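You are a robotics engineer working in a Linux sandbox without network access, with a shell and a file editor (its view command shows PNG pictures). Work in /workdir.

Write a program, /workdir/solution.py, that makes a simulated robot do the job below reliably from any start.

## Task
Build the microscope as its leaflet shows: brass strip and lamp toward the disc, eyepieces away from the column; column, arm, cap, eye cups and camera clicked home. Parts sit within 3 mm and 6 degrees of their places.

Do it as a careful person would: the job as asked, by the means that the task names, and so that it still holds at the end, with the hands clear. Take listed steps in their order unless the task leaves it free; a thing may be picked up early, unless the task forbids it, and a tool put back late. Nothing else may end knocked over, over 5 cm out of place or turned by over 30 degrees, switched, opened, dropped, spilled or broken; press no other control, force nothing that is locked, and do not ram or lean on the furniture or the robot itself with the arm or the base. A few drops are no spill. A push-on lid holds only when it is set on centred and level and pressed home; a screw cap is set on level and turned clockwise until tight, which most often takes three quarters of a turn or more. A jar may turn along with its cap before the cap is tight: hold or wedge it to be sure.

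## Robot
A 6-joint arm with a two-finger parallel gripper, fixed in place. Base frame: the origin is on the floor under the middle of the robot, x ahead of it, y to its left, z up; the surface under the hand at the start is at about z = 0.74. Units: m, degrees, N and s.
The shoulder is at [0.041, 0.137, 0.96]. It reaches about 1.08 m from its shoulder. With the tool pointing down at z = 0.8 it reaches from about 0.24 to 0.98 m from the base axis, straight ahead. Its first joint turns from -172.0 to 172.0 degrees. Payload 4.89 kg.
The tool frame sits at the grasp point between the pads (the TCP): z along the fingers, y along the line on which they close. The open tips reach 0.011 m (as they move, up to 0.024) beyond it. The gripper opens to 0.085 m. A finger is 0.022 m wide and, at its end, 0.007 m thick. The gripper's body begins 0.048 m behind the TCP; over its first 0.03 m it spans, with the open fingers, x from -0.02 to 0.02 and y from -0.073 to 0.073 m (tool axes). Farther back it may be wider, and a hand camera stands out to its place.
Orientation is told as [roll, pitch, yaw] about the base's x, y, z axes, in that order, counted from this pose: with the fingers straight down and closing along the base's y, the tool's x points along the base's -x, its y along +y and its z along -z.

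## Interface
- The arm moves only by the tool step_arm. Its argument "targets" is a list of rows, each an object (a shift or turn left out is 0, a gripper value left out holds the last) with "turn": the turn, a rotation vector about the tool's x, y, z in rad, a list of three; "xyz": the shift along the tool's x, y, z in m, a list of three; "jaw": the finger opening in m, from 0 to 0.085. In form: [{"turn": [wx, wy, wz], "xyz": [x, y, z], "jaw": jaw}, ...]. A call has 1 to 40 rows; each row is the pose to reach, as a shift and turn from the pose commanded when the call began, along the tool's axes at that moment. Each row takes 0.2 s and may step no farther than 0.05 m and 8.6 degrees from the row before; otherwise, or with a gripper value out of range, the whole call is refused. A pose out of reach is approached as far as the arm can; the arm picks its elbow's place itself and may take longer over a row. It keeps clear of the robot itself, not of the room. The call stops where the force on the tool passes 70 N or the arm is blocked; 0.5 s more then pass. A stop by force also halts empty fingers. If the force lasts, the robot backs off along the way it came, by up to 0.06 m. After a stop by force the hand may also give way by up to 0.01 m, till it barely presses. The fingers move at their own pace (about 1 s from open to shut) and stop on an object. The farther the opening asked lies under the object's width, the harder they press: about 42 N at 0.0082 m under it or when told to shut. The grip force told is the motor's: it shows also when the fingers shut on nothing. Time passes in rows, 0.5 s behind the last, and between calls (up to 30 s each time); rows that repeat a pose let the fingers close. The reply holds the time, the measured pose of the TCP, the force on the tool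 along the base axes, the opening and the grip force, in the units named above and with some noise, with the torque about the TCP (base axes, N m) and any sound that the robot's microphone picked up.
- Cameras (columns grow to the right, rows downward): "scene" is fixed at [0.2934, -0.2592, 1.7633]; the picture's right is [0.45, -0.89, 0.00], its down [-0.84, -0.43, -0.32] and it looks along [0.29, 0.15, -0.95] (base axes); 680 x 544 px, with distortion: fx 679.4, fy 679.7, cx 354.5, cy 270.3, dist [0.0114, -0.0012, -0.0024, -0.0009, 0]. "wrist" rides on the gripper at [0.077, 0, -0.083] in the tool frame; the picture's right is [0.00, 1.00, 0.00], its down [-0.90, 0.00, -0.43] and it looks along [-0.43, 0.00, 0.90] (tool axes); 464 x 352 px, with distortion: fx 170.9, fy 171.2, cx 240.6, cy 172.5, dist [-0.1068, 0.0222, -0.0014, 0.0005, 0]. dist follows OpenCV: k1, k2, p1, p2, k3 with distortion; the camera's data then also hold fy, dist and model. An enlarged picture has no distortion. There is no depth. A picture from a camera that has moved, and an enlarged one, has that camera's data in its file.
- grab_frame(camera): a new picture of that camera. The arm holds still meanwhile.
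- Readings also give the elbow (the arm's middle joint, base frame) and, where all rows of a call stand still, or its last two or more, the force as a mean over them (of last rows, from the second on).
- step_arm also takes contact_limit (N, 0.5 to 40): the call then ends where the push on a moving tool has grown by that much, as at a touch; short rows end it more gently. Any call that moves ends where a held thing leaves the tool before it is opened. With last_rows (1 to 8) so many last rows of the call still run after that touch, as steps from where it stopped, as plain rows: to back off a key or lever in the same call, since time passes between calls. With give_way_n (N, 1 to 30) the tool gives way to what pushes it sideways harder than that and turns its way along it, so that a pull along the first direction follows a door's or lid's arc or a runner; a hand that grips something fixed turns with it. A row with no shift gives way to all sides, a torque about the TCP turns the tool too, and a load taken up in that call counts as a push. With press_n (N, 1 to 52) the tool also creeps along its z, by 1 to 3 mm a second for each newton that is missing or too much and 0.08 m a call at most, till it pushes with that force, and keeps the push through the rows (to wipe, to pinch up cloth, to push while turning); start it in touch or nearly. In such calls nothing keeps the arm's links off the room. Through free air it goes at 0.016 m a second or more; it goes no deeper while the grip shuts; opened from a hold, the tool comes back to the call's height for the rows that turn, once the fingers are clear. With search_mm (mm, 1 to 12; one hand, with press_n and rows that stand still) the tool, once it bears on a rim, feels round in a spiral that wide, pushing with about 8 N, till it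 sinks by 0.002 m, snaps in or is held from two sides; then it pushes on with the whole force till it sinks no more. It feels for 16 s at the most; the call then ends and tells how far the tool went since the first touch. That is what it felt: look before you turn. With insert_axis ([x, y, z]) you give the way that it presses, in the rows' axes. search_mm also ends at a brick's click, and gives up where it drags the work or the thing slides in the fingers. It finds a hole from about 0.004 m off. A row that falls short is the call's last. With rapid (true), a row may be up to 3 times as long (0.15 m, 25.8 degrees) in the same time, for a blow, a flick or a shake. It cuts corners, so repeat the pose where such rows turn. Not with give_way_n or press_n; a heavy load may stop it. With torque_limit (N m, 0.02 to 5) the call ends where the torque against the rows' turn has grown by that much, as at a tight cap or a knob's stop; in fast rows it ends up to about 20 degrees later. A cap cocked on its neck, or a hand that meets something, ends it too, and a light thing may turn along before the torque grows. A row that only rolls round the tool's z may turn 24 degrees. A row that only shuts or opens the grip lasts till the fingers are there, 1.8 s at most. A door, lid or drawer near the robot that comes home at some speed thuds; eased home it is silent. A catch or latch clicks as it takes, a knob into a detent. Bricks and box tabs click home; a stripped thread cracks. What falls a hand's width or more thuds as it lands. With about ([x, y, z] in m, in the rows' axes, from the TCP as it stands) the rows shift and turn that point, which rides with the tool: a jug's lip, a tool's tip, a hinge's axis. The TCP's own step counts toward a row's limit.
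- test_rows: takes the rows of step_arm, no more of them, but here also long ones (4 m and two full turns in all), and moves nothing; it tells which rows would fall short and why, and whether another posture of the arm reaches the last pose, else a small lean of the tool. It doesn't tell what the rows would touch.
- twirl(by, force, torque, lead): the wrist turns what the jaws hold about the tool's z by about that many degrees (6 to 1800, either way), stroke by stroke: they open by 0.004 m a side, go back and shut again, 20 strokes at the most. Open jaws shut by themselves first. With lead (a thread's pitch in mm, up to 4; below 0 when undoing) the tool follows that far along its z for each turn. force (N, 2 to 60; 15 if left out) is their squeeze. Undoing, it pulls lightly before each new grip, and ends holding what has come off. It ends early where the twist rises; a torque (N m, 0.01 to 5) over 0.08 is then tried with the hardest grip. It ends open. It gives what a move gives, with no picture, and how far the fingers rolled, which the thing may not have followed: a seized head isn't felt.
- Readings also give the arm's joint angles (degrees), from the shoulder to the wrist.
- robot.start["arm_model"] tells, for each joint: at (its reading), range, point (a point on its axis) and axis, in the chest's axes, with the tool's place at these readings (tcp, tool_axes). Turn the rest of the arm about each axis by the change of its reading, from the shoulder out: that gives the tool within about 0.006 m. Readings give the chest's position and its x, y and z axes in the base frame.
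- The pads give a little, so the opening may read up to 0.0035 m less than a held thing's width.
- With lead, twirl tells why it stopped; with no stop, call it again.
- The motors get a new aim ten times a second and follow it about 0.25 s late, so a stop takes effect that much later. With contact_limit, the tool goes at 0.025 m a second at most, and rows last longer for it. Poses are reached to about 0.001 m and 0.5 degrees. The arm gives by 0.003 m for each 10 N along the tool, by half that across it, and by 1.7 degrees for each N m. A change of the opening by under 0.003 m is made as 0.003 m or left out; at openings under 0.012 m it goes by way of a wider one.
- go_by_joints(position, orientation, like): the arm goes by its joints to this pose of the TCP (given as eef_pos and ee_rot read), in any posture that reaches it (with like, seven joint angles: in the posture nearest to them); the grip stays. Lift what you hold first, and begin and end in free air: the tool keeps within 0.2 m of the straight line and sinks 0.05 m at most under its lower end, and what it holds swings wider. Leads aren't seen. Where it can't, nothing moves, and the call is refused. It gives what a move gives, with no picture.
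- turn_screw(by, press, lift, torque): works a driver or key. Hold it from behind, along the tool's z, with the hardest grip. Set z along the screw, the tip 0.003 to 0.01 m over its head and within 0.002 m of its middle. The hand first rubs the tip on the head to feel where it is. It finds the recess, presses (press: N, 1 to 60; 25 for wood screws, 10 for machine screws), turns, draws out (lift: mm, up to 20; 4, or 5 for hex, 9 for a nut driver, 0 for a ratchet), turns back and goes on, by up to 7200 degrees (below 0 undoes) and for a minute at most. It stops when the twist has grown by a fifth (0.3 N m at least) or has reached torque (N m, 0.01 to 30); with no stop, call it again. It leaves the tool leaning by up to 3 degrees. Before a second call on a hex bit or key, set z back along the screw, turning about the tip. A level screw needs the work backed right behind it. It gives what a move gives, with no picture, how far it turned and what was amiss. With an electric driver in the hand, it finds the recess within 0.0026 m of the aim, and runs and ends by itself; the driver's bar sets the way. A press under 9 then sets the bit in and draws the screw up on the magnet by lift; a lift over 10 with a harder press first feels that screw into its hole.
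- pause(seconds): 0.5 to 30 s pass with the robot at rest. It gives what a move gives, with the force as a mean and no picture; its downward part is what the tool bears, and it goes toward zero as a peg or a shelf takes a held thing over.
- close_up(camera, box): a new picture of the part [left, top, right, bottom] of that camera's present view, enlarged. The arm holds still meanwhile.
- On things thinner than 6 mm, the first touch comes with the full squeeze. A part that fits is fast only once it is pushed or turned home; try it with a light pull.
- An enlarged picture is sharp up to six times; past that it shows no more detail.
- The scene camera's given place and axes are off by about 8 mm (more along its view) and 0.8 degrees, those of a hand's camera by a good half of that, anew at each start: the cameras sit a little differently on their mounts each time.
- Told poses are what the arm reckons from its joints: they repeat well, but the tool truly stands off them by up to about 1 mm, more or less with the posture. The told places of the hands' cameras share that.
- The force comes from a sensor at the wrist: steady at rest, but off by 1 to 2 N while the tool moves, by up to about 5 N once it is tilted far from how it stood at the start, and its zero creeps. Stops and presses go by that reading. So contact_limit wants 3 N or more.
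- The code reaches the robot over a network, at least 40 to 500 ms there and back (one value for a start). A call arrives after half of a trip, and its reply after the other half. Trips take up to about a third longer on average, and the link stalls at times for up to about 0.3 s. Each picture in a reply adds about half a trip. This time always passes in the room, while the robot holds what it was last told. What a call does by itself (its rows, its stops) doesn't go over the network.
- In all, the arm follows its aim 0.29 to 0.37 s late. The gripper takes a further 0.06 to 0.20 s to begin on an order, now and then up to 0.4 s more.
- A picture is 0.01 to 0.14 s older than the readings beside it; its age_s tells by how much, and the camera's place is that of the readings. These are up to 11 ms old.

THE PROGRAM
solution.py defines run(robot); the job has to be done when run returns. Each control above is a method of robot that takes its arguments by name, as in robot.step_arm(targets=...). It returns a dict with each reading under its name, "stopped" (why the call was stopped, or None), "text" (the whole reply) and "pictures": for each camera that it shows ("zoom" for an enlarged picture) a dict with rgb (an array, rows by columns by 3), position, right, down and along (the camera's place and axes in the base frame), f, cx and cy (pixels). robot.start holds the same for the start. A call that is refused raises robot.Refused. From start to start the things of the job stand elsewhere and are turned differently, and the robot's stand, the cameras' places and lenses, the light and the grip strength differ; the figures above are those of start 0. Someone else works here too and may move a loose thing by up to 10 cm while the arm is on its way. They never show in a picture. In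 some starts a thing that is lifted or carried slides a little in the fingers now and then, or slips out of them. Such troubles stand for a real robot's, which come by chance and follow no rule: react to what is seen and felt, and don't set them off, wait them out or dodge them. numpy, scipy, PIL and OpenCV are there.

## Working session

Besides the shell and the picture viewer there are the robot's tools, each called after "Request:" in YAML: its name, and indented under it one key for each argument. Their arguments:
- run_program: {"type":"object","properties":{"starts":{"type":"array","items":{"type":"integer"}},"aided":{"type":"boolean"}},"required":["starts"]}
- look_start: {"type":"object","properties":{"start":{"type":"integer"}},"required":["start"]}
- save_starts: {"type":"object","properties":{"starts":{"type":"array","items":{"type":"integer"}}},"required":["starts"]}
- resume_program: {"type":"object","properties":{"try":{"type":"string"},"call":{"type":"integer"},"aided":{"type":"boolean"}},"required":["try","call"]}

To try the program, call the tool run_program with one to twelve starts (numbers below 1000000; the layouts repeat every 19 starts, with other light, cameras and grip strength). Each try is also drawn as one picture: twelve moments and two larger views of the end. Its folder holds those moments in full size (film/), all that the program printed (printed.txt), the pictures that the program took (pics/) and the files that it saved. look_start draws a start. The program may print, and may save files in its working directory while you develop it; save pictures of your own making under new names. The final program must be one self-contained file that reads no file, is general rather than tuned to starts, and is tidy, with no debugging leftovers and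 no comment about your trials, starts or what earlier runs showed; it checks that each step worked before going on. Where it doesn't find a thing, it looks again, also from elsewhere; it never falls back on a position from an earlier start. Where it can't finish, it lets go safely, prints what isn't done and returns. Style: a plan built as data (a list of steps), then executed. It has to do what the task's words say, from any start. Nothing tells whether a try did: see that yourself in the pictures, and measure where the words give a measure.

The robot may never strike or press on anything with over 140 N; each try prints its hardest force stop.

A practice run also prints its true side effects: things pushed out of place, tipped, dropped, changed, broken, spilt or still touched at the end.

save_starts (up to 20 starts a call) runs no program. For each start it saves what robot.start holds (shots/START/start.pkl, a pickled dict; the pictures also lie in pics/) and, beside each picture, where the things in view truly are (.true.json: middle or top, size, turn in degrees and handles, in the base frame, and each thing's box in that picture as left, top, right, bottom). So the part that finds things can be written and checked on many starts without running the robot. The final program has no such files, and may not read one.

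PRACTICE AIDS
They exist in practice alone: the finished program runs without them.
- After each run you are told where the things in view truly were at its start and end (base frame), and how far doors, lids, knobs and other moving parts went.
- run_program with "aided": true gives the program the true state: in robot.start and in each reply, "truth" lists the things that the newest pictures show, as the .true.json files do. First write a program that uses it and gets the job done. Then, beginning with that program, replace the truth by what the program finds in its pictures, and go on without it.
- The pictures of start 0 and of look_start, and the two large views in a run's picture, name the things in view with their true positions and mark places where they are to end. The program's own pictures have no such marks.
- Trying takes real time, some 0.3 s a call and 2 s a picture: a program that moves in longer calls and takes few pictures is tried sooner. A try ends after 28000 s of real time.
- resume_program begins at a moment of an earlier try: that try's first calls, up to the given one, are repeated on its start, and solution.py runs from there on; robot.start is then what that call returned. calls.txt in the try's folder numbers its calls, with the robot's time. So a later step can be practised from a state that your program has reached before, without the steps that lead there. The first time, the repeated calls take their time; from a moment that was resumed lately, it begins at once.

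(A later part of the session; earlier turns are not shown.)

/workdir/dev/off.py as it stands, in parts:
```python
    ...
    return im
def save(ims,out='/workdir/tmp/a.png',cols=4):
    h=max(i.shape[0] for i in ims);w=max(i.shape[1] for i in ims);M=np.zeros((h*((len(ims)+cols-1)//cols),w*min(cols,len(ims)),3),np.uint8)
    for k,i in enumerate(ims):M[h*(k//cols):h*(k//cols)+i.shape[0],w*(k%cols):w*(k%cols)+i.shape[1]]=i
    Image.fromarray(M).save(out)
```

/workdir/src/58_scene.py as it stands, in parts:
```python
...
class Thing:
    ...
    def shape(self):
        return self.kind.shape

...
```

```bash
            tool = shift(0.55, y, 1.2) @ TOOL_DOWN
            self.travel(tool)
            views.append(self.look(apply(shift(0.58, y, TABLE), grid(0.36, 0.72, 0.03).reshape(-1, 3))))
            self.scene.board = find_board(views)
            if self.scene.board is not None:
                return
        raise Mishap("the work board is not to be seen")

    def calibrate(self, views):
        """Corrects the camera's mount from views of the foot all round."""
        foot, views = self.scene.foot, list(views)
        for yaw, pitch, distance in ((90, -20, 0.33), (0, 0, 0.3), (-90, -20, 0.33)):
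            self.travel(self.viewpoint(foot.middle, yaw, pitch, distance))
            views.append(self.look(apply(foot.place, foot.shape.points), 3.0))
        foot.place = fit(FOOT.shape, foot.place, spread(5, 0.3, 0.05, 3), views, blurs=(5, 3, 2, 1, 0.5, 0, 0),
                         count=400, calibrate=True)
        log('  mount', show(self.camera.told_mount, self.camera.mount, axes=self.camera.told_mount), np.array([support(FOOT.shape, foot.place, [v]) for v in views]))  #DEV
        for v in views[-3:]: snap('calib', v, [(FOOT.shape, foot.place)])  #DEV

    def find_leaflet(self, views):
        scene = self.scene
        for x in (0.05, -0.15, 0.25):
            self.travel(pose((*apply(scene.board, (x, -0.02, 0))[:2], 1.16)) @ turn(Y, -28) @ TOOL_DOWN)
            space = [(x + dx, y, z) for dx in (-0.36, 0, 0.36) for y, z in ((0.13, 0), (0.33, 0.29))]
            view = self.look(apply(scene.board, space))
            found = scene.find_leaflet(view, views)
            snap('leaflet', view, scene.leaflet)  #DEV
            if found:
                return

    def explore(self):
        scene = self.scene
        self.find_board()
        for second in (False, True):
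            views = self.survey(second)
            scene.board = find_board(views) if find_board(views) is not None else scene.board
            scene.foot.place = scene.find_foot(views)
            if scene.foot.place is not None:
                break
        else:
            raise Mishap("the foot is not to be seen")
        self.calibrate(views)
        scene.fit_board(views)
        self.find_leaflet(views)
        column = next(thing for thing in scene.things if thing.kind is COLUMN)
        scene.find(scene.things, views, {column: [scene.board @ COLUMN_HOLDER @ turn(Z, 90 * k) for k in range(4)]})
        scene.find_clutter(views)
        for v in views: snap('survey', v, scene.solids() + scene.clutter)  #DEV

    def find_again(self, wanted):
        """Surveys the loose things anew until a `wanted` kind is among them."""
        scene = self.scene
        loose = [thing for thing in scene.things if thing.home is None and thing is not self.held]
        hints = {thing: [thing.place] for thing in loose if thing.place is not None}
        views = []
        for second in (False, True):
            views += self.survey(second)
            for thing in loose:
                thing.place = None
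            scene.find(loose, views, hints)
            for v in views[-4:]: snap('survey', v, scene.solids() + scene.clutter)  #DEV
            if self.loose(wanted):
                return

    def loose(self, kind):
        return [t for t in self.scene.things if t.kind is kind and t.home is None and t.place is not None]

    # Taking a part

    def goals(self, step):
        onto = self.built[step.onto]
        seat = onto.place @ inverse(onto.home) @ step.home
        return [Goal(seat @ twin, seat[:3, 2], step.overlap * MM) for twin in step.kind.twins()]

    def sight(self, thing):
        """Looks at a loose thing from close by and corrects its pose; tells whether it is there."""
        view, others = self.look(apply(thing.place, thing.shape.points)), self.scene.solids(thing)
        standing = thing.place[2, 2] > 0.99995
        usual = spread(1.5, 0.4, 0.2, 2) if standing else spread(1.2, 0.8, 2, 2)
        quality, thing.place = refit(thing.shape, thing.place, [view], others, usual, spread(5, 1.5, 3, 10))
        snap('sight ' + thing.kind.name, view, [(thing.shape, thing.place)])  #DEV
        return quality > 0.45

    def take(self, thing, grasp):
        arm = self.arm
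        before = thing.place
        self.travel(backed(thing.place @ grasp.tool, HOVER), grasp.opening)
        if not self.sight(thing):
            thing.place = None
            raise Mishap(f"the {thing.kind.name} is no longer where it was")
        if np.linalg.norm(apply(before, thing.shape.middle) - thing.middle) > 0.006:
            raise Mishap(f"the {thing.kind.name} has shifted")
        tool = thing.place @ grasp.tool
        arm.slide(backed(tool, 0.04))
        arm.sync(tool[:3, 2])
        if not arm.follow([backed(tool, back) for back in (0.035, 0.03, 0.025, 0.02, 0.015, 0.01, 0.006, 0.003, 0, 0)],
                          contact_limit=6):
            arm.slide(backed(tool, HOVER))
            thing.place = None
            raise Mishap(f"something is in the way of the {thing.kind.name}")
        arm.set_jaw(0.0)
        log(f'  shut width {arm.jaw * 1000:.1f} of {grasp.width * 1000:.1f} force {arm.reading["finger_force"]}', arm.force, 'miss', show(tool, arm.tool))  #DEV
        if not -0.008 < arm.jaw - grasp.width < 0.004:
            arm.set_jaw(grasp.opening)
            arm.slide(backed(tool, HOVER))
            thing.place = None
            raise Mishap(f"the fingers missed the {thing.kind.name}")
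        self.held, self.grasp = thing, Grasp(inverse(thing.place) @ arm.tool, grasp.width, 0.0)
        thing.place = None
        if not arm.slide(moved(arm.aim, 0.045 * Z), step=0.008):
            raise Mishap(f"the {thing.kind.name} did not come up")
        self.check_grip(spread(0.7, 0.4, 1.0, 1.5))

    def check_grip(self, usual, also=()):
        """Looks at the held thing, with some more points in the picture, and corrects the grasp."""
        held = self.held
        place = self.arm.tool @ inverse(self.grasp.tool)
        view = self.camera.look(np.array([*apply(place, held.shape.points), *also]), 3.0)
        quality, place = refit(held.shape, view.tool @ inverse(self.grasp.tool), [view], self.scene.solids(), usual,
                               np.r_[np.array([5, 1, 5]) * MM, np.radians([2, 10, 4])], view.tool)
        snap('grip ' + held.kind.name, view, [(held.shape, place)])  #DEV
        if quality < 0.35:
            raise Mishap(f"the {held.kind.name} is not in the fingers as it should be")
        self.grasp.tool = inverse(place) @ view.tool
        view.hand += self.carried(view.tool)
        return view

    # Building it in

    def line_up(self, step, twin):
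        """Brings the held part just over its seat, by looking at both; returns its goal."""
        arm, onto, views = self.arm, self.built[step.onto], []
        goal = self.goals(step)[twin]
        for gap in (0.04, 0.014):
            tool = moved(goal.place @ self.grasp.tool, (goal.way + gap) * goal.out)
            if views:
                arm.slide(tool, step=0.01)
            else:
                self.travel(tool)
            mouth = goal.place[:3, 3] + goal.way * goal.out
            near = apply(onto.place, onto.shape.skin)
            views.append(self.check_grip(spread(0.4, 0.25, 0.6, 0.8), near[np.linalg.norm(near - mouth, axis=1) < 0.05]))
            quality, place = refit(onto.shape, onto.place, views, self.scene.solids(onto), spread(1, 0.4, 0.4, 0.7),
                                   spread(5, 1, 1.5, 5), onto.place)
            snap('seat ' + step.name, views[-1], [(onto.shape, place)])  #DEV
            if quality < 0.35:
                raise Mishap(f"the {step.onto} is not where it was")
            onto.place = place
            goal = self.goals(step)[twin]
        return goal

    def insert(self, step, goal):
        arm, out = self.arm, goal.out
        seated = goal.place @ self.grasp.tool

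        def left():
            return (arm.tool - seated)[:3, 3] @ out

        def lower(first, last, pace, limit):
            marks = [*np.arange(first - pace, last, -pace), last, last]
            return arm.follow([moved(seated, mark * out) for mark in marks], contact_limit=limit)

        def report(tag): log(f'  {tag}: left {left() * 1000:.1f} of {goal.way * 1000:.0f}', show(seated, arm.tool, axes=goal.place), 'F', arm.force @ goal.place[:3, :3], np.array(arm.reading['wrist_torque']), f'w {arm.jaw * 1000:.1f}')  #DEV
        arm.slide(moved(seated, (goal.way + 0.007) * out))
        arm.sync(out)
        report('over')  #DEV
        free = lower(goal.way + 0.007, goal.way - 0.006, 0.0015, 4)
        report('mouth')  #DEV
        if not free and left() > max(goal.way - 0.004, 0.002):
            arm.follow([arm.aim] * 3, press_n=max(step.push, 10), search_mm=4, insert_axis=(-out @ arm.aim[:3, :3]).tolist())
            report('search')  #DEV
            seated = moved(arm.tool, -left() * out)
        if left() > 0.008:
            lower(left(), 0.005, 0.005, 10)
            report('slide')  #DEV
        if left() > 0:
            lower(left(), -0.004, 0.0012, 5)
            report('bottom')  #DEV
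        if step.push:
            arm.follow([arm.aim] * 8, press_n=step.push, insert_axis=(-out @ arm.aim[:3, :3]).tolist())
            report('press')  #DEV
        pressure = arm.force @ out
        if pressure > 6:
            arm.slide(moved(arm.aim, (pressure - 3) * 0.0003 * out))
            report('eased')  #DEV

    def let_go(self, step, goal):
        arm, thing = self.arm, self.held
        arm.set_jaw(self.grasp.release)
        seat = self.built[step.onto].place @ inverse(self.built[step.onto].home) @ step.home
        thing.place, thing.home, self.held = seat, step.home, None
        arm.slide(backed(arm.aim, 0.05), step=0.012)
        view = self.look(apply(thing.place, thing.shape.points), 2.5)
        quality, thing.place = refit(thing.shape, seat, [view], self.scene.solids(thing), spread(0.7, 0.7, 0.6, 1.5),
                                     spread(3, 6, 4, 5), seat)
        snap('done ' + step.name, view, [(thing.shape, thing.place)])  #DEV
        log('  in foot frame', (inverse(self.scene.foot.place) @ thing.place)[:3, 3] * 1000, step.home[:3, 3] * 1000)  #DEV
        self.built[step.name] = thing

    def build(self, step):
        for _ in range(4):
            try:
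                if not self.loose(step.kind):
                    self.find_again(step.kind)
                thing, goals = self.loose(step.kind)[0], self.goals(step)
                choice = Planner(self.arm.kinematics, self.scene, thing).best(goals)
                grasp, goal = choice
                log('  grasp', grasp.tool[:3, 3] * 1000, grasp.tool[:3, 2], grasp.width, 'pick', (thing.place @ grasp.tool)[:3, 2], 'put', (goal.place @ grasp.tool)[:3, 2], (goal.place @ grasp.tool)[:3, 0])  #DEV
                self.take(thing, grasp)
                goal = self.line_up(step, [g is goal for g in goals].index(True))
                self.insert(step, goal)
                self.let_go(step, goal)
                return
            except Mishap as mishap:
                log('MISHAP', mishap)  #DEV
                if self.held:
                    raise


def run(robot):
    job = Job(robot)
    job.explore()
    for step in PLAN:
        log('STEP', step.name, round(_time.process_time()))  #DEV
        job.build(step)
    job.travel(moved(job.arm.aim, 0.1 * Z))
E
cat > build.sh <<'E'
#!/bin/bash
# dev build keeps the #DEV lines; "final" strips them
cd /workdir
if [ "$1" = final ]; then cat src/*.py | grep -v '#DEV$' > solution.py; else cat src/*.py > solution.py; fi
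python3 -m py_compile solution.py && wc -l solution.py
E
chmod +x build.sh; ./build.sh
cat > tmp/p1.py <<'E'
exec(open('/workdir/dev/off.py').read())
src=open('/workdir/src/70_job.py').read();exec(src)
import builtins
for s in map(int,sys.argv[1:]):
    c,vs=load(s);tr=truth(s);sc=Scene();sv=vs[:4];c.green=np.array([85.,120,102])
    log=lambda *a:None
    if not os.path.exists(f'tmp/scene{s}.pkl'):
        sc.board=find_board(sv);f=sc.find_foot(sv)
        sc.foot.place=fit(FOOT.shape,f,spread(5,.5,.1,3),vs,blurs=(5,3,2,1,.5,0,0),count=400,calibrate=True)
        sc.fit_board(sv)
        L={0:(.844,-.218,-99),1:(.94,-.197,-86),9:(.833,-.205,-86),12:(.932,-.007,-98),14:(.816,-.117,-89.4)}[s]
        sc.leaflet=[(LEAFLET,pose((L[0],L[1],.74))@turn(Z,L[2])@shift(y=-.077))]
        col=[t for t in sc.things if t.kind is COLUMN][0]
        sc.find(sc.things,sv,{col:[sc.board@COLUMN_HOLDER@turn(Z,a) for a in(0,90,180,270)]});sc.find_clutter(sv)
        pickle.dump((sc.board,[t.place for t in sc.things],sc.leaflet[0][1],[(c.lofts[0].rings,p) for c,p in sc.clutter]),open(f'tmp/scene{s}.pkl','wb'))
    b,pl,lf,cl=pickle.load(open(f'tmp/scene{s}.pkl','rb'));sc.board=b;sc.leaflet=[(LEAFLET,lf)];sc.clutter=[(Shape(Loft(r)),p) for r,p in cl]
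    for t,p in zip(sc.things,pl):t.place=p
    j=Job.__new__(Job);j.scene=sc;j.built={'foot':sc.foot};K=Kinematics(pickle.load(open(f'shots/{s}/start.pkl','rb')))
    print('start',s)
    for st in PLAN:
        cost=[];log=lambda *a:cost.append(a[0])
        t0=time.time();th=j.loose(st.kind)[0];ch=Planner(K,sc,th).best(j.goals(st))
        if ch:
            g,go=ch;A=th.place@g.tool;B=go.place@g.tool
            print(f'{st.name:15s}{cost[0][11:]} {time.time()-t0:.1f}s w{g.width*1000:.0f}',g.tool[:3,3]*1000,'lean %.0f'%angle_between(g.tool[:3,2],-Z),'pick',A[:3,2],'roll %.0f'%K.roll(A),'put',B[:3,2],'cam',B[:3,0],'roll %.0f'%K.roll(B))
        else: print(st.name,'NO PLAN',time.time()-t0)
        th.place=sc.foot.place@st.home;th.home=st.home;j.built[st.name]=th
E
python3 tmp/p1.py 0 14
```

```text
1645 solution.py
start 0
stage disc      0.78 0.6s w58 [-0.   -0.   23.58] lean 0 pick [ 0. -0. -1.] roll 25 put [ 0.  0. -1.] cam [-0.87  0.5   0.  ] roll -1
lamp            0.24 0.3s w18 [ 6.    0.   74.88] lean 0 pick [-0.  0. -1.] roll 43 put [ 0.  0. -1.] cam [-0.  1.  0.] roll 52
column          0.07 0.1s w20 [  0.     0.   183.81] lean 0 pick [ 0. -0. -1.] roll 2 put [ 0.  0. -1.] cam [-1. -0. -0.] roll -26
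sleeve          2.78 1.2s w34 [ 0.   -8.51 43.9 ] lean 38 pick [-0.02  0.61 -0.79] roll -103 put [ 0.62  0.   -0.79] cam [-0.79  0.   -0.62] roll -29
focus arm       1.48 0.4s w44 [ 0.   14.3  40.91] lean 30 pick [-0.5   0.   -0.87] roll -7 put [-0.5   0.   -0.87] cam [-0.87 -0.    0.5 ] roll -19
column cap      0.40 0.1s w28 [ 0.   -0.   26.85] lean 0 pick [-0.  0. -1.] roll -11 put [ 0.  0. -1.] cam [-1. -0. -0.] roll -26
zoom body       0.02 0.4s w55 [ 0.    0.   67.62] lean 0 pick [ 0. -0. -1.] roll -7 put [ 0.  0. -1.] cam [-0.87  0.5   0.  ] roll -1
head            0.25 0.1s w56 [ 0.   0.  49.5] lean 0 pick [ 0.  0. -1.] roll 41 put [ 0.  0. -1.] cam [-0.  1.  0.] roll 59
left eyepiece   0.71 1.5s w30 [ 0.   -0.   46.15] lean 0 pick [ 0.  0. -1.] roll 0 put [ 0.5   0.   -0.87] cam [-0.75  0.5  -0.43] roll -7
right eyepiece  0.70 1.1s w30 [-0.    0.   46.15] lean 0 pick [ 0. -0. -1.] roll -4 put [ 0.5   0.   -0.87] cam [-0.61  0.71 -0.35] roll -0
left eye cup    1.28 0.8s w33 [ 0.    0.   25.93] lean 0 pick [ 0. -0. -1.] roll 5 put [ 0.5   0.   -0.87] cam [-0.61  0.71 -0.35] roll 7
right eye cup   1.27 0.9s w33 [ 0.   -0.   25.93] lean 0 pick [ 0. -0. -1.] roll 7 put [ 0.5   0.   -0.87] cam [-0.61  0.71 -0.35] roll -1
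camera adapter  0.08 0.4s w29 [ 0.    0.   42.26] lean 0 pick [-0.  0. -1.] roll 3 put [ 0.  0. -1.] cam [-1. -0. -0.] roll -30
camera          0.15 0.1s w40 [ 0.   -0.   41.15] lean 0 pick [ 0. -0. -1.] roll 28 put [ 0.  0. -1.] cam [-1. -0. -0.] roll -30
start 14
stage disc      0.75 0.6s w58 [-0.    0.   23.58] lean 0 pick [ 0. -0. -1.] roll 6 put [ 0.  0. -1.] cam [-0.87  0.5   0.  ] roll 10
lamp NO PLAN 0.49248528480529785
column          0.07 0.1s w20 [  0.     0.   183.81] lean 0 pick [ 0. -0. -1.] roll 11 put [ 0.  0. -1.] cam [-1. -0. -0.] roll -17
sleeve          2.81 0.8s w34 [ 0.   -8.51 43.9 ] lean 38 pick [-0.32  0.53 -0.79] roll -116 put [ 0.62  0.   -0.79] cam [-0.79 -0.   -0.62] roll -19
focus arm       1.46 0.3s w44 [ 0.   14.3  40.91] lean 30 pick [-0.5   0.04 -0.87] roll 4 put [-0.5   0.   -0.87] cam [-0.87 -0.    0.5 ] roll -12
column cap      0.38 0.0s w28 [ 0.    0.   26.85] lean 0 pick [-0.  0. -1.] roll 13 put [ 0.  0. -1.] cam [-1. -0. -0.] roll -17
zoom body       1.88 0.7s w55 [ 0.    8.39 72.73] lean 38 pick [-0.17 -0.   -0.99] roll -24 put [ 0.44 -0.43 -0.79] cam [-0.56  0.56 -0.62] roll 30
head            1.90 0.1s w56 [ 0.   0.  54.5] lean 0 pick [ 0.  0. -1.] roll -32 put [ 0.  0. -1.] cam [ 0. -1. -0.] roll -110
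left eyepiece   0.72 1.1s w30 [ 0.    0.   46.15] lean 0 pick [ 0.  0. -1.] roll 5 put [ 0.5   0.   -0.87] cam [-0.84  0.26 -0.48] roll -7
right eyepiece  0.70 1.1s w30 [-0.    0.   46.15] lean 0 pick [ 0.  0. -1.] roll 1 put [ 0.5   0.   -0.87] cam [-0.75  0.5  -0.43] roll -2
left eye cup    1.28 0.9s w33 [ 0.    0.   25.93] lean 0 pick [-0. -0. -1.] roll -5 put [ 0.5   0.   -0.87] cam [-0.84  0.26 -0.48] roll -7
right eye cup   1.27 0.9s w33 [ 0.    0.   25.93] lean 0 pick [-0.  0. -1.] roll 3 put [ 0.5   0.   -0.87] cam [-0.75  0.5  -0.43] roll -2
camera adapter  0.11 0.3s w29 [ 0.    0.   42.26] lean 0 pick [-0.04  0.11 -0.99] roll 19 put [ 0.  0. -1.] cam [-1. -0. -0.] roll -20
camera          0.16 0.1s w40 [ 0.    0.   41.15] lean 0 pick [-0. -0. -1.] roll 43 put [ 0.  0. -1.] cam [-1. -0. -0.] roll -20
```

Request:
run_program:
  starts: [0]

```text
start 0: the program crashed; ended at 343 s after 192 calls; force stops 0; side effects: scope zoom is still touched; picture: runs/008_start0/film.png
truly, at the start (base frame, m): microscope foot middle [0.556, -0.13, 0.773], turned -90.0 degrees; black stage disc middle [0.461, 0.205, 0.753], turned -90.0 degrees; spot lamp middle [0.697, 0.285, 0.775], turned -33.0 degrees; black spacer sleeve middle [0.555, 0.229, 0.77], turned 3.0 degrees; zoom body middle [0.66, -0.276, 0.783], turned -42.0 degrees; binocular head middle [0.492, -0.295, 0.788], turned -90.0 degrees; eyepiece middle [0.577, -0.348, 0.769], turned 47.0 degrees; eyepiece middle [0.631, -0.46, 0.769], turned -90.0 degrees; silver camera adapter middle [0.47, -0.374, 0.768], turned -99.0 degrees; square column middle [0.631, 0.14, 0.843], turned -90.0 degrees; focus arm middle [0.544, 0.04, 0.769], turned -90.0 degrees; column cap middle [0.475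, 0.137, 0.756], turned -78.0 degrees; grey eye cup middle [0.659, -0.363, 0.755], turned 109.0 degrees; grey eye cup middle [0.562, -0.437, 0.755], turned 63.0 degrees; blue camera middle [0.456, -0.465, 0.768], turned -90.0 degrees; folded orange t-shirt middle [0.56, 0.486, 0.769], turned -89.0 degrees
truly, at the end (base frame, m): microscope foot middle [0.555, -0.13, 0.773], turned -90.0 degrees; black stage disc middle [0.536, -0.13, 0.769], turned -105.0 degrees; spot lamp middle [0.535, -0.191, 0.799], turned -90.0 degrees; zoom body middle [0.536, -0.13, 0.903], turned -39.0 degrees; binocular head middle [0.491, -0.295, 0.788], turned -90.0 degrees; eyepiece middle [0.577, -0.348, 0.769], turned 47.0 degrees; eyepiece middle [0.631, -0.46, 0.769], turned -90.0 degrees; silver camera adapter middle [0.47, -0.374, 0.768], turned -99.0 degrees; square column middle [0.63, -0.13, 0.859], turned -90.0 degrees; focus arm middle [0.578, -0.13, 0.864], turned -90.0 degrees; column cap middle [0.63, -0.13, 0.954], turned -90.0 degrees; grey eye cup middle [0.659, -0.363, 0.755], turned 109.0 degrees; grey eye cup middle [0.562, -0.437, 0.755], turned 63.0 degrees; blue camera middle [0.456, -0.465, 0.768], turned -90.0 degrees; green work board middle [0.536, -0.13, 0.757], turned -90.0 degrees; microscope leaflet middle [0.844, -0.218, 0.873], turned -99.0 degrees
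316.8]   bottom: left 2.7 of 8 [-0.07 -0.  2.69][-0.32 0.27 -0.15] F [ 0.04 -0.2   1.99] [ 0.08 -0.05 -0.02] w 28.1
[ 319.2]       >> None | mean force: [-3.25, 1.26, 20.73] / heard: snap [-4.1  1.6 24.9]
[ 319.2]   press: left 1.0 of 8 [0.38 0.2 1.01][-0.32 -0.13 -0.15] F [-4.9   1.61 24.61] [ 0.19  0.07 -0.01] w 28.1
[ 320.3]   eased: left 1.0 of 8 [0.38 0.2 1.01][-0.32 -0.13 -0.15] F [-2.68  0.41 11.55] [ 0.15 -0.08  0.  ] w 28.1
[ 322.6]       >> None | mean force: [-0.23, -0.56, -0.15] [ 0.  -0.7 -0.2]
[ 324.6]     refit near 0.43 [-0.45 1.52 -0.76][ 1.78 0.31 -0.58] far 0.40 [-0.  3.02 -3.94][ 6.17 -0.7 -0.88]
[ 324.6]   in foot frame [  0.06  75.6  197.83] [  0.  75. 198.]
[ 324.6] STEP zoom body 57
[ 324.6]   plan cost 0.02
[ 324.6]   grasp [-0.    0.   67.62] [ 0.  0. -1.] 0.0554 pick [ 0. -0. -1.] put [-0.  0. -1.] [-0.87  0.49  0.  ]
[ 328.2]   travel top 1.03 miss [ -1.13  0.65 -12.11][0.26 0.43 0.13]
[ 328.2]     refit near 0.87 [ 0.32 0.1 -0.24][-0.05 -0.02 -0.76] far 0.88 [ 0.34 0.06 -0.28][-0.09 -0.02 -1.62]
[ 334.4]       >> None | mean force: [-0.28, -0.7, 0.17] [-0.2 -0.6  0.2]
[ 334.4]   shut width 54.3 of 55.4 force 40.2 [-0.2 -0.6  0.2] miss [ 0.15 -0.08 -11.98][ 0.08 -0.12 -0.01]
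[ 336.5]     refit near 0.86 [ 0.16 0.06 -0.3 ][ 0.19 0.05 -0. ] far 0.86 [ 0.18 0.06 -0.32][ 0.23 0.06 -0.19]
[ 340.3]   travel top 0.983 miss [ 0.29  0.54 -12.86][ 0.1 -0.26 -0.22]
[ 340.3]     refit near 0.88 [ 0.04 0.01 -0.05][-0.03 0.02 0.16] far 0.87 [ 0.07 -0.  -0.1 ][-0.03 0.02 0.61]
[ 340.3]     refit near 0.71 [-0.17 0.63 -0.14][-0.15 -0.28 0.77] far 0.66 [-0.18 0.87 -0.4 ][-0.39 -0.32 0.75]
[ 342.3]     refit near 0.86 [ 0.02 -0.01 -0.04][ 0.04 -0.01 0.2 ] far 0.86 [ 0.03 -0.02 -0.05][ 0.05 -0.01 0.54]
[ 342.3]     refit near 0.23 [-0.94 0.27 -0.4 ][-0.3 -0.46 0.58] far 0.23 [-1.72 1.84 -0.46][-5.26 -2.11 0.53]
[ 342.3] MISHAP the focus arm is not where it was
Traceback (most recent call last):
  File "solution.py", line 1644, in run
    job.build(step)
    ~~~~~~~~~^^^^^^
  File "solution.py", line 1629, in build
    goal = self.line_up(step, [g is goal for g in goals].index(True))
  File "solution.py", line 1566, in line_up
    raise Mishap(f"the {step.onto} is not where it was")
<run_path>.Mishap: the focus arm is not where it was
```

```bash
cd /workdir && grep -v "find " runs/008_start0/printed.txt | cut -c1-190 | head -150
```

```text
[   1.7]   travel top 1.2 miss [-0.4 0.  0. ][0. 0. 0.]
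[   4.1]   travel top 1.2 miss [-0.3 -0.6 0. ][0.1 0. 0. ]
[   7.5]   travel top 1.2 miss [-0.6 0.2 0. ][0.1 0.1 0.1]
[  10.2]   travel top 1.08 miss [-0. -0.5 -0.3][ 0.1 0.1 -0. ]
[  12.8]   travel top 1.08 miss [-0.2 -0.7 -0.3][ 0. -0.1 0.1]
[  15.4]   travel top 1.08 miss [-0.2 -0.6 -0.2][ 0.2 -0.1 0.1]
[  15.4]    foot [np.float64(0.75), np.float64(0.75), np.float64(0.5), np.float64(0.5), np.float64(0.23), np.float64(0.22), np.float64(0.21), np.float64(0.21)]
[  28.2]   travel top 1.08 miss [ 0.16 -0.14 -0.2 ][0.1 0.09 0.13]
[  32.5]   travel top 0.983 miss [-0.  -0.25 -0.07][ 0. -0.1 0. ]
[  37.0]   travel top 0.983 miss [-0.13 -0.2 -0.3 ][ 0.1 -0.19 -0.13]
[  37.0]   mount [2.57 0.24 2.81][-0.3  0.06 -0.18] [0.77 0.81 0.8  0.61 0.77 0.76 0.76]
[  42.9]   travel top 1.16 miss [-0.04 0.08 -0.1 ][ 0. -0.1 0.1]
[  42.9]    leaflet [0.74 0.45 0.41 0.43 0.4 ] [ 751.91 -203.25  740.99] -99.4
[  42.9] STEP stage disc 35
[  42.9]   plan cost 0.78
[  42.9]   grasp [-0.   -0.   23.58] [-0.  0. -1.] 0.058 pick [-0. -0. -1.] put [ 0.  0. -1.] [-0.87  0.5   0.  ]
[  73.1]   travel top 1.16 miss [-0.02 -0.41 0.09][ 0.1 -0.03 0.19]
[  73.1]     refit near 0.84 [ 0.5 -0.87 0.54][0.18 0.64 0.23] far 0.86 [ 0.33 -0.74 1.05][-0.28 1.79 0.43]
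[  78.8]       >> None | mean force: [0.09, -0.28, 0.27] [ 0.4 -0.4  0.1]
[  78.8]   shut width 57.2 of 58.0 force 41.1 [ 0.4 -0.4  0.1] miss [-0.13 -0.28 0.45][-0.27 0.11 -0.03]
[  81.0]     refit near 0.86 [ 0.58 -0.3 -0.62][ 0.41 0.16 -0.3 ] far 0.86 [ 0.62 -0.29 -0.69][ 0.38 0.24 -0.64]
[  84.4]   travel top 0.831 miss [-1.38 -0.53 0.78][-0.3 -0.03 -0.09]
[  84.4]     refit near 0.84 [-0.05 0.05 0.11][ 0.28 -0.16 0.14] far 0.84 [-0.08 0.05 0.16][ 0.29 -0.23 2.29]
[  84.4]     refit near 0.74 [-0.11 -0.01 0.52][-0.18 -0.26 -0.17] far 0.73 [-0.15 -0.07 0.69][-0.43 -0.3 -0.2 ]
[  86.5]     refit near 0.83 [-0.06 -0.01 0.2 ][-0.01 -0.08 -0.19] far 0.83 [-0.1 -0.03 0.25][-0.04 -0.16 0.18]
[  86.5]     refit near 0.75 [-0.  0.01 0.04][-0.1 -0. -0. ] far 0.75 [-0.02 -0.03 0.15][-0.18 -0.01 0.01]
[  88.1]   over: left 10.5 of 3 [-0.7 -0.86 10.51][-0.26 0.37 0.13] F [-0.33 -0.3  -0.2 ] [ 0.04 -0.05  0.01] w 57.2
[  90.8]       >> stopped in row 10: the force on the tool changed by as much as was asked; the commanded pose now lies on the row's line, as far along as the tool got | stopped in row 10: t
[  90.8]   mouth: left -0.1 of 3 [ 0.43 0.12 -0.08][ 0.14 -0.05 0.12] F [ 0.78 -0.21  0.5 ] [0.09 0.07 0.01] w 57.2
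[  92.3]       >> None | mean force: [0.44, -0.7, 0.3] [ 0.5 -0.9  0.2]
[  94.2]     refit near 0.90 [-0.27 -0.39 0.68][ 0.04 0.06 -0.21] far 0.90 [-0.28 -0.42 0.73][-0.  0.09 -0.52]
[  94.2]   in foot frame [ -0.28 -20.39  16.68] [  0. -20.  16.]
[  94.2] STEP lamp 37
[  94.2]   plan cost 0.24
[  94.2]   grasp [ 6.    0.   74.88] [-0. -0. -1.] 0.018000000000000002 pick [-0.  0. -1.] put [-0. -0. -1.] [ 0.  1. -0.]
[ 100.3]   travel top 0.975 miss [ 0.68 0.3 -0.57][-0.08 0.27 0.15]
[ 100.3]     refit near 0.67 [ 0.11 -0.38 0.33][ 0.1 -0.06 -3.22] far 0.67 [ 0.01 -0.29 0.73][ 0.1 -0.07 -3.21]
[ 106.3]       >> None | mean force: [0.2, -0.34, 0.16] [ 0.2 -0.4  0.1]
[ 106.3]   shut width 17.9 of 18.0 force 42.3 [ 0.2 -0.4  0.1] miss [-0.21 0.45 -0.2 ][ 0.17 -0.25 0.07]
[ 108.4]     refit near 0.83 [ 0.14 0.38 -0.2 ][ 0.46 -0.17 -0.75] far 0.83 [ 0.18 0.4 -0.27][ 0.48 -0.19 -0.8 ]
[ 114.5]   travel top 1.034 miss [-1.26 0.62 -1.22][ 0.18 -0.02 -0.18]
[ 114.5]     refit near 0.76 [ 0.22 -0.02 0.14][-0.49 0.3  0.02] far 0.72 [ 1.96 -0.26 0.4 ][0.03 5.29 0.93]
[ 114.5]     refit near 0.85 [ 0.29 0.03 -0.46][0.25 0.7 0.16] far 0.85 [ 0.39 0.05 -0.65][0.18 0.73 0.14]
[ 116.4]     refit near 0.77 [-0.25 0.01 0.14][-0.3 -0.39 0.57] far 0.74 [1.74 0.34 0.47][-1.2  5.52 0.11]
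[ 116.4]     refit near 0.83 [ 0.09 0.06 -0.11][-0.13 0.09 -0.05] far 0.83 [ 0.12 0.07 -0.22][-0.17 0.07 -0.07]
[ 117.9]   over: left 19.8 of 14 [-0.2 -0.2 19.78][ 0.21 0.21 -0.28] F [ 0.81 -0.6  -0.59] [ 0.11 -0.07  0.  ] w 17.9
[ 120.7]   mouth: left 6.7 of 14 [-0.18 0.04 6.68][0.11 0.11 0.12] F [-0.11  2.8   0.41] [ 0.08 -0.22 -0.03] w 17.9
[ 122.8]       >> stopped in row 8: the force on the tool changed by as much as was asked; the commanded pose now lies on the row's line, as far along as the tool got | stopped in row 8: the
[ 122.8]   bottom: left 0.7 of 14 [-0.42 0.25 0.68][ 0.11 -0.19 0.12] F [0.19 0.4  1.4 ] [ 0.03 -0.01  0.02] w 17.9
[ 124.5]       >> None | mean force: [0.47, -0.09, 0.2] [0.6 0.  0. ]
[ 126.4]     refit near 0.81 [-1.09 -0.35 1.95][-0.01 -0.21 -0.21] far 0.57 [-3.02 -0.72 7.51][-1.21 -6.99 -3.09]
[ 126.4]   in foot frame [ 63.03 -20.37  17.96] [ 64. -20.  16.]
[ 126.4] STEP column 39
[ 126.4]   plan cost 0.07
[ 126.4]   grasp [  0.    -0.   183.81] [ 0.  0. -1.] 0.02 pick [-0. -0. -1.] put [-0.    0.01 -1.  ] [-1.  0.  0.]
[ 131.1]   travel top 0.992 miss [-0.56 -0.03 0.03][-0.17 -0.01 0.25]
[ 131.1]     refit near 0.79 [ 0.27 0.16 -0.4 ][ 0.01 -0.02 1.08] far 0.80 [-0.4  0.21 -1.24][0.05 0.76 1.26]
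[ 137.3]       >> None | mean force: [-0.19, -0.64, 0.31] [ 0.  -0.6  0.3]
[ 137.3]   shut width 20.0 of 20.0 force 42.1 [ 0.  -0.6  0.3] miss [0.41 0.06 0.23][0.32 0.31 0.07]
[ 139.4]     refit near 0.81 [-0.72 -0.  1.1 ][0.04 0.37 0.33] far 0.81 [-0.98 0.01 1.53][0.04 0.46 0.27]
[ 142.6]   travel top 1.023 miss [-0.1  0.06 -0.74][-0.  0.12 -0.17]
[ 142.6]     refit near 0.81 [-0.06 0.02 0.33][ 0.  0.15 -0.14] far 0.81 [-0.21 0.03 0.58][-0.  0.22 -0.19]
[ 142.6]     refit near 0.82 [-0.39 0.07 -0.1 ][-0.13 -0.6  0.06] far 0.82 [-0.45 0.08 -0.18][-0.11 -0.67 0.02]
[ 144.6]     refit near 0.75 [-0.12 0.06 0.13][-0.04 0.02 -0.03] far 0.75 [-0.21 0.06 0.27][-0.04 0.05 -0.08]
[ 144.6]     refit near 0.81 [-0.11 0.01 -0.17][ 0.02 -0.07 -0.02] far 0.81 [-0.12 0.02 -0.24][ 0.04 -0.07 -0.03]
[ 146.4]   over: left 41.2 of 34 [ 0.22 0.65 41.19][ 0.02 0.21 -0.04] F [ 0.5  0.3 -0.9] [0.08 0.05 0.  ] w 20.0
[ 149.2]   mouth: left 28.0 of 34 [ 0.09 0.11 27.99][-0.08 -0.1 -0.05] F [ 1.3   0.31 -1.2 ] [ 0.01 -0.13 -0.01] w 20.0
[ 151.1]   slide: left 4.2 of 34 [-0.26 0.01 4.19][-0.07 -0.2 -0.05] F [ 2.1  0.9 -1.2] [ 0.01 -0.25  0.  ] w 20.0
[ 152.8]       >> stopped in row 6: the force on the tool changed by as much as was asked; the commanded pose now lies on the row's line, as far along as the tool got | stopped in row 6: the
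[ 152.8]   bottom: left -0.2 of 34 [ 0.03 0.13 -0.21][-0.17 -0.2 -0.05] F [ 1.5   2.2  -1.09] [ 0.07 -0.49 -0.02] w 20.0
[ 155.2]       >> None | mean force: [0.19, -0.07, 24.53] / heard: snap [-0.4  0.6 30.6]
[ 155.2]   press: left -1.5 of 34 [ 0.62 0.84 -1.51][ 0.03 -0.19 -0.05] F [-0.53 -0.54 30.6 ] [ 0.1   0.15 -0.01] w 20.0
[ 156.3]   eased: left -1.5 of 34 [ 0.52 0.74 -1.51][ 0.03 -0.19 -0.05] F [ 0.53  1.44 12.91] [-0.01 -0.08 -0.01] w 20.0
[ 158.8]       >> None | mean force: [-0.12, -0.45, 0.26] [-0.1 -0.3  0.1]
[ 160.8]     refit near 0.81 [ 0.42 -0.14 -0.24][0.33 0.11 0.4 ] far 0.81 [ 0.41 -0.1 -0.33][0.32 0.1 0.43]
[ 160.8]   in foot frame [ 0.24 75.41 15.76] [ 0. 75. 16.]
[ 160.8] STEP sleeve 40
[ 160.8]   plan cost 2.72
[ 160.8]   grasp [-8.51  0.   43.9 ] [ 0.62 -0.   -0.79] 0.034 pick [-0.03  0.61 -0.79] put [ 0.62  0.   -0.79] [-0.79 -0.01 -0.62]
[ 168.4]   travel top 1.006 miss [ -2.31  1.17 -13.36][0.17 0.23 0.12]
[ 168.4]     refit near 0.92 [0.18 0.25 0.87][0.06 0.05 0.76] far 0.93 [0.18 0.24 0.88][0.18 0.05 0.73]
[ 174.5]       >> None | mean force: [-0.37, 0.26, -0.48] [-0.5  0.3 -0.3]
[ 174.5]   shut width 34.1 of 34.0 force 41.3 [-0.5  0.3 -0.3] miss [-0.67 7.02 -8.84][0.11 0.18 0.26]
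[ 176.6]     refit near 0.91 [0.03 0.42 0.04][-0.18 -0.38 -0.15] far 0.91 [0.04 0.41 0.04][-0.04 -0.37 -0.07]
[ 181.8]   travel top 1.028 miss [ 1.19 7.51 -9.23][-0.1  0.12 0.45]
[ 181.8]     refit near 0.88 [ 0.09 -0.02 -0.02][-0.08 0.02 -0.07] far 0.88 [ 0.06 -0.01 -0.01][-0.1  0.01 -0.09]
[ 181.8]     refit near 0.82 [-0.07 -1.34 0.35][-0.95 -0.03 0.25] far 0.81 [ 0.41 -2.98 0.21][-2.18 0.13 -4.44]
[ 183.9]     refit near 0.89 [0.02 0.09 0. ][-0.21 0.1 -0.32] far 0.89 [-0.  0.13 0.02][-0.3  0.11 -0.45]
[ 183.9]     refit near 0.81 [-0.32 -1.06 0.32][-0.61 0.11 0.17] far 0.82 [-0.49 -2.66 0.24][-1.74 0.21 0.3 ]
[ 185.8]   over: left 156.0 of 156 [ 1.64  7.47 155.99][-0.36 -0.32 0.59] F [0.21 0.5  3.91] [-0.09 -0.04  0.01] w 34.1
[ 187.0]       >> stopped in row 2: the force on the tool changed by as much as was asked; the commanded pose now lies on the row's line, as far along as the tool got | stopped in row 2: the
[ 187.0]   mouth: left 156.4 of 156 [ 1.1  5.57 156.38][-0.03 -0.42 0.24] F [-0.7   0.01 -0.02] [-0.05 -0.06 -0.02] w 34.1
[ 200.1]       >> None | mean force: [-0.65, 0.13, 2.9] / the tool went since the first touch: [-0.0017, -0.0057, -0.0805] [-0.4  0.6  0.3]
[ 200.1]   search: left 76.0 of 156 [ 1.39 -0.19 75.97][-0.91 -1.12 0.16] F [-0.4   0.61  0.29] [-0.03  0.05 -0.02] w 34.1
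[ 204.0]   slide: left 6.5 of 156 [ 1.19 -0.07 6.47][ 0. -0.3 0. ] F [6.86 0.5  2.08] [ 0.02 -0.1  -0.03] w 34.1
[ 206.6]       >> stopped in row 10: the force on the tool changed by as much as was asked; the commanded pose now lies on the row's line, as far along as the tool got | stopped in row 10: t
[ 206.6]   bottom: left 0.5 of 156 [ 1.35 -0.08 0.48][ 0.08 -0.2 -0.04] F [1.1  0.78 0.53] [-0.03  0.07 -0.04] w 34.1
[ 208.3]       >> None | mean force: [0.08, 0.38, 0.07] [-0.3  0.4  0.1]
[ 210.2]     refit near 0.85 [ 0.45 2.74 -0.18][ 0.39 -0.05 0.13] far 0.92 [ 0.48 3.95 -0.36][ 1.92 -0.06 0.09]
[ 210.2]   in foot frame [ 0.3  75.85 49.99] [ 0. 75. 50.]
[ 210.2] STEP focus arm 44
[ 210.2]   plan cost 1.52
[ 210.2]   grasp [ 0.   14.3  40.91] [ 0.   -0.5  -0.87] 0.044 pick [-0.5   0.   -0.87] put [-0.52 -0.01 -0.85] [-0.85 -0.01  0.52]
[ 216.1]   travel top 0.993 miss [-0.23 -0.28 -0.09][ 0.  -0.12 0.03]
[ 216.1]     refit near 0.83 [-0.02 -0.01 0.13][0.02 0.18 0.05] far 0.83 [-0.05 -0.01 0.08][0.08 0.25 0.05]
[ 222.3]       >> None | mean force: [-0.2, -0.56, 0.68] [ 0.5 -0.9  0.3]
[ 222.3]   shut width 43.9 of 44.0 force 41.2 [ 0.5 -0.9  0.3] miss [-0.26 -0.02 0.03][ 0.06 0.21 -0.07]
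[ 224.4]     refit near 0.79 [-0.15 0.11 0.07][0.03 0.2 0.05] far 0.79 [-0.16 0.11 0.08][0.04 0.21 0.05]
[ 228.2]   travel top 1.035 miss [ 1.52 -0.36 -0.34][-0.18 0.41 -0.28]
[ 228.2]     refit near 0.70 [-0.  0.03 0.05][-0.03 0.04 0. ] far 0.70 [-0.01 0.03 0.06][-0.05 0.06 0. ]
[ 228.2]     refit near 0.74 [ 0.36 -1.05 0.24][ 0.28 0.06 -0.21] far 0.75 [ 0.88 -1.31 1.22][ 0.19 -0.24 -0.12]
[ 230.3]     refit near 0.72 [-0.01 -0.01 0.05][-0.05 0.02 -0.04] far 0.72 [-0.02 -0.01 0.06][-0.05 0.03 -0.04]
[ 230.3]     refit near 0.78 [-0.07 -0.08 -0.23][ 0.01 -0.05 -0.09] far 0.78 [ 0.46 -0.22 -0.51][-0.09 -0.37 -0.17]
[ 232.1]   over: left 117.8 of 111 [ 0.3  1.41 117.78][-0.47 -0.01 -0.04] F [ 0.5  -0.25 -2.51] [ 0.09 -0.19 -0.01] w 43.9
[ 234.6]       >> stopped in row 10: the force on the tool changed by as much as was asked; the commanded pose now lies on the row's line, as far along as the tool got | stopped in row 10: t
[ 234.6]   mouth: left 107.3 of 111 [ -0.3  0.54 107.26][ 0.13 -0.01 -0.04] F [ 0.21  0.77 -3.48] [ 0.08 -0.16  0.  ] w 43.9
[ 247.3]       >> None | mean force: [2.42, -0.88, -1.49] [ 3.6 -1.9 -1.3]
[ 247.3]   search: left 28.4 of 111 [-0.31 1.47 28.37][ 0.43 -0.1  0.01] F [ 1.93  3.61 -1.22] [ 0.17 -0.42 -0.08] w 43.9
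[ 249.3]   slide: left 4.9 of 111 [-0.07 0.59 4.87][0. 0. 0.] F [ 1.64  3.71 -1.12] [ 0.14 -0.33 -0.07] w 43.9
[ 251.2]       >> stopped in row 7: the force on the tool changed by as much as was asked; the commanded pose now lies on the row's line, as far along as the tool got | stopped in row 7: the
[ 251.2]   bottom: left 1.5 of 111 [0.03 0.66 1.47][-0.1  0.09 -0.05] F [-0.28  2.43 -1.45] [ 0.06 -0.38 -0.01] w 43.9
[ 253.5]       >> None | mean force: [2.2, 0.93, 23.52] / heard: snap [ 0.8  1.4 30.5]
[ 253.5]   press: left -0.0 of 111 [ 0.24 0.99 -0.02][-0.6 0. -0. ] F [-1.43  0.18 30.51] [ 0.14  0.07 -0.06] w 43.9
[ 254.6]   eased: left -0.0 of 111 [ 0.24 0.79 -0.02][-0.5 0. -0. ] F [-0.16  4.88  5.8 ] [ 0.07 -0.16 -0.07] w 43.9
[ 257.0]       >> None | mean force: [-0.5, -0.34, -0.6] [-0.7 -0.5  0.1]
[ 258.9]     refit near 0.66 [-0.4  2.67 -0.41][ 1.1 -0.06 -0.1 ] far 0.66 [-0.39 2.69 -0.32][ 1.19 -0.08 -0.1 ]
[ 258.9]   in foot frame [-0.   74.19 96.03] [ 0. 75. 95.]
[ 258.9] STEP column cap 46
[ 258.9]   plan cost 0.70
[ 258.9]   grasp [-0.   -0.   26.85] [ 0.  0. -1.] 0.028 pick [-0.06  0.02 -1.  ] put [-0.02  0.   -1.  ] [-1.   -0.01  0.02]
[ 264.2]   travel top 1.015 miss [ -2.37  0.51 -12.57][ 0.32 -0.33 -0.1 ]
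[ 264.2]     refit near 0.77 [ 0.41 0.12 -0.12][-1.76 -1.51 -0.18] far 0.77 [ 0.42 0.11 -0.12][-1.83 -1.54 -0.2 ]
[ 268.2]       >> stopped in row 9: the force on the tool changed by as much as was asked; the commanded pose now lies on the row's line, as far along as the tool got | stopped in row 9: the
[ 269.9] MISHAP something is in the way of the column cap
[ 273.2]   travel top 1.08 miss [ 1.71 1.04 -1.3 ][-0.2 0.5 -0.2]
[ 275.9]   travel top 1.08 miss [ 1.42 0.64 -0.7 ][-0.1 0.5 -0.2]
[ 278.7]   travel top 1.08 miss [1.03 0.64 0.1 ][-0.3 0.3 -0.1]
[ 281.6]   travel top 1.08 miss [0.15 0.84 1.5 ][-0.1 0.3 -0.1]
[ 281.6]   plan cost 0.40
[ 281.6]   grasp [-0.   -0.   26.85] [ 0. -0. -1.] 0.028 pick [-0.  0. -1.] put [-0.02  0.   -1.  ] [-1.   -0.01  0.02]
[ 296.7]   travel top 1.08 miss [-0.  0.58 0.54][-0.28 0.35 -0.24]
[ 296.7]     refit near 0.77 [0.35 0.18 0.06][ 0.05 -0.39 0.24] far 0.77 [ 0.71 0.24 -0.23][-0.58 1.78 0.21]
[ 302.7]       >> None | mean force: [-0.1, -0.33, 0.57] [-0.3 -0.3  0.6]
[ 302.7]   shut width 28.1 of 28.0 force 41.6 [-0.3 -0.3  0.6] miss [ 0.58 -0.49 0.28][-0.13 0.26 0.02]
[ 304.8]     refit near 0.77 [ 0.13 -0.31 -0.59][ 0.16 -2.  -0.37] far 0.78 [-0.84 -0.59 1.15][ 0.13 -1.14 0.05]
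[ 309.0]   travel top 1.02 miss [-0.42 -0.31 0.58][-0.24 0.04 -0.37]
[ 309.0]     refit near 0.84 [-0.16 -0.04 0.18][-0.09 1.38 0.09] far 0.79 [-0.68 -0.17 1.13][-0.69 -1.31 -0.04]
[ 309.0]     refit near 0.84 [-0.09 0.48 -0.14][-0.25 0.05 -0.22] far 0.85 [-0.09 0.19 -0.32][-0.49 0.05 -0.24]
[ 310.9]     refit near 0.81 [-0.1 -0.02 0.09][-0.11 0.01 -0.03] far 0.82 [-0.48 -0.13 0.59][-0.44 -0.19 0.03]
[ 310.9]     refit near 0.81 [ 0.01 -0.22 0.41][-0.31 -0.06 -0.07] far 0.67 [ 0.23 -3.17 3.22][-5.08 -0.3 -0.25]
```

```bash
cd /workdir/runs/008_start0 && ls v0*.png | tr '\n' ' ' && cat > /workdir/tmp/m2.py <<'E'
import sys,glob,cv2,numpy as np
# usage: m2.py dir cols w h n1 n2 ...
d=sys.argv[1];cols,w,h=map(int,sys.argv[2:5]);fs=[]
for n in sys.argv[5:]:
    fs+=sorted(glob.glob(f'{d}/v{int(n):03d}_*.png')) if n.isdigit() else sorted(glob.glob(f'{d}/v*{n}*.png'))
M=np.zeros((h*((len(fs)+cols-1)//cols),w*cols,3),np.uint8)
for k,f in enumerate(fs):
    im=cv2.imread(f);s=min(w/im.shape[1],h/im.shape[0],1.0)
    if s<1: im=cv2.resize(im,None,fx=s,fy=s,interpolation=cv2.INTER_AREA)
    im=im[:h,:w].copy();cv2.putText(im,f.split('/')[-1][1:-4],(3,14),0,.5,(255,0,255),1)
    M[h*(k//cols):h*(k//cols)+im.shape[0],w*(k%cols):w*(k%cols)+im.shape[1]]=im
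cv2.imwrite('/workdir/tmp/a.png',M)
E
python3 /workdir/tmp/m2.py . 4 470 400 13 14 20 21 22 24 27 28 34 35 36 41 42 43 55 56
```

```text
v001_calib.png v002_calib.png v003_calib.png v004_leaflet.png v005_survey.png v006_survey.png v007_survey.png v008_survey.png v009_sight_stage_disc.png v010_grip_stage_disc.png v011_grip_stage_disc.png v012_seat_stage_disc.png v013_grip_stage_disc.png v014_seat_stage_disc.png v015_done_stage_disc.png v016_sight_lamp.png v017_grip_lamp.png v018_grip_lamp.png v019_seat_lamp.png v020_grip_lamp.png v021_seat_lamp.png v022_done_lamp.png v023_sight_column.png v024_grip_column.png v025_grip_column.png v026_seat_column.png v027_grip_column.png v028_seat_column.png v029_done_column.png v030_sight_sleeve.png v031_grip_sleeve.png v032_grip_sleeve.png v033_seat_sleeve.png v034_grip_sleeve.png v035_seat_sleeve.png v036_done_sleeve.png v037_sight_focus_arm.png v038_grip_focus_arm.png v039_grip_focus_arm.png v040_seat_focus_arm.png v041_grip_focus_arm.png v042_seat_focus_arm.png v043_done_focus_arm.png v044_sight_column_cap.png v045_survey.png v046_survey.png v047_survey.png v048_survey.png v049_sight_column_cap.png v050_grip_column_cap.png v051_grip_column_cap.png v052_seat_column_cap.png v053_grip_column_cap.png v054_seat_column_cap.png v055_done_column_cap.png v056_sight_zoom_body.png v057_grip_zoom_body.png v058_grip_zoom_body.png v059_seat_zoom_body.png v060_grip_zoom_body.png v061_seat_zoom_body.png 
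```

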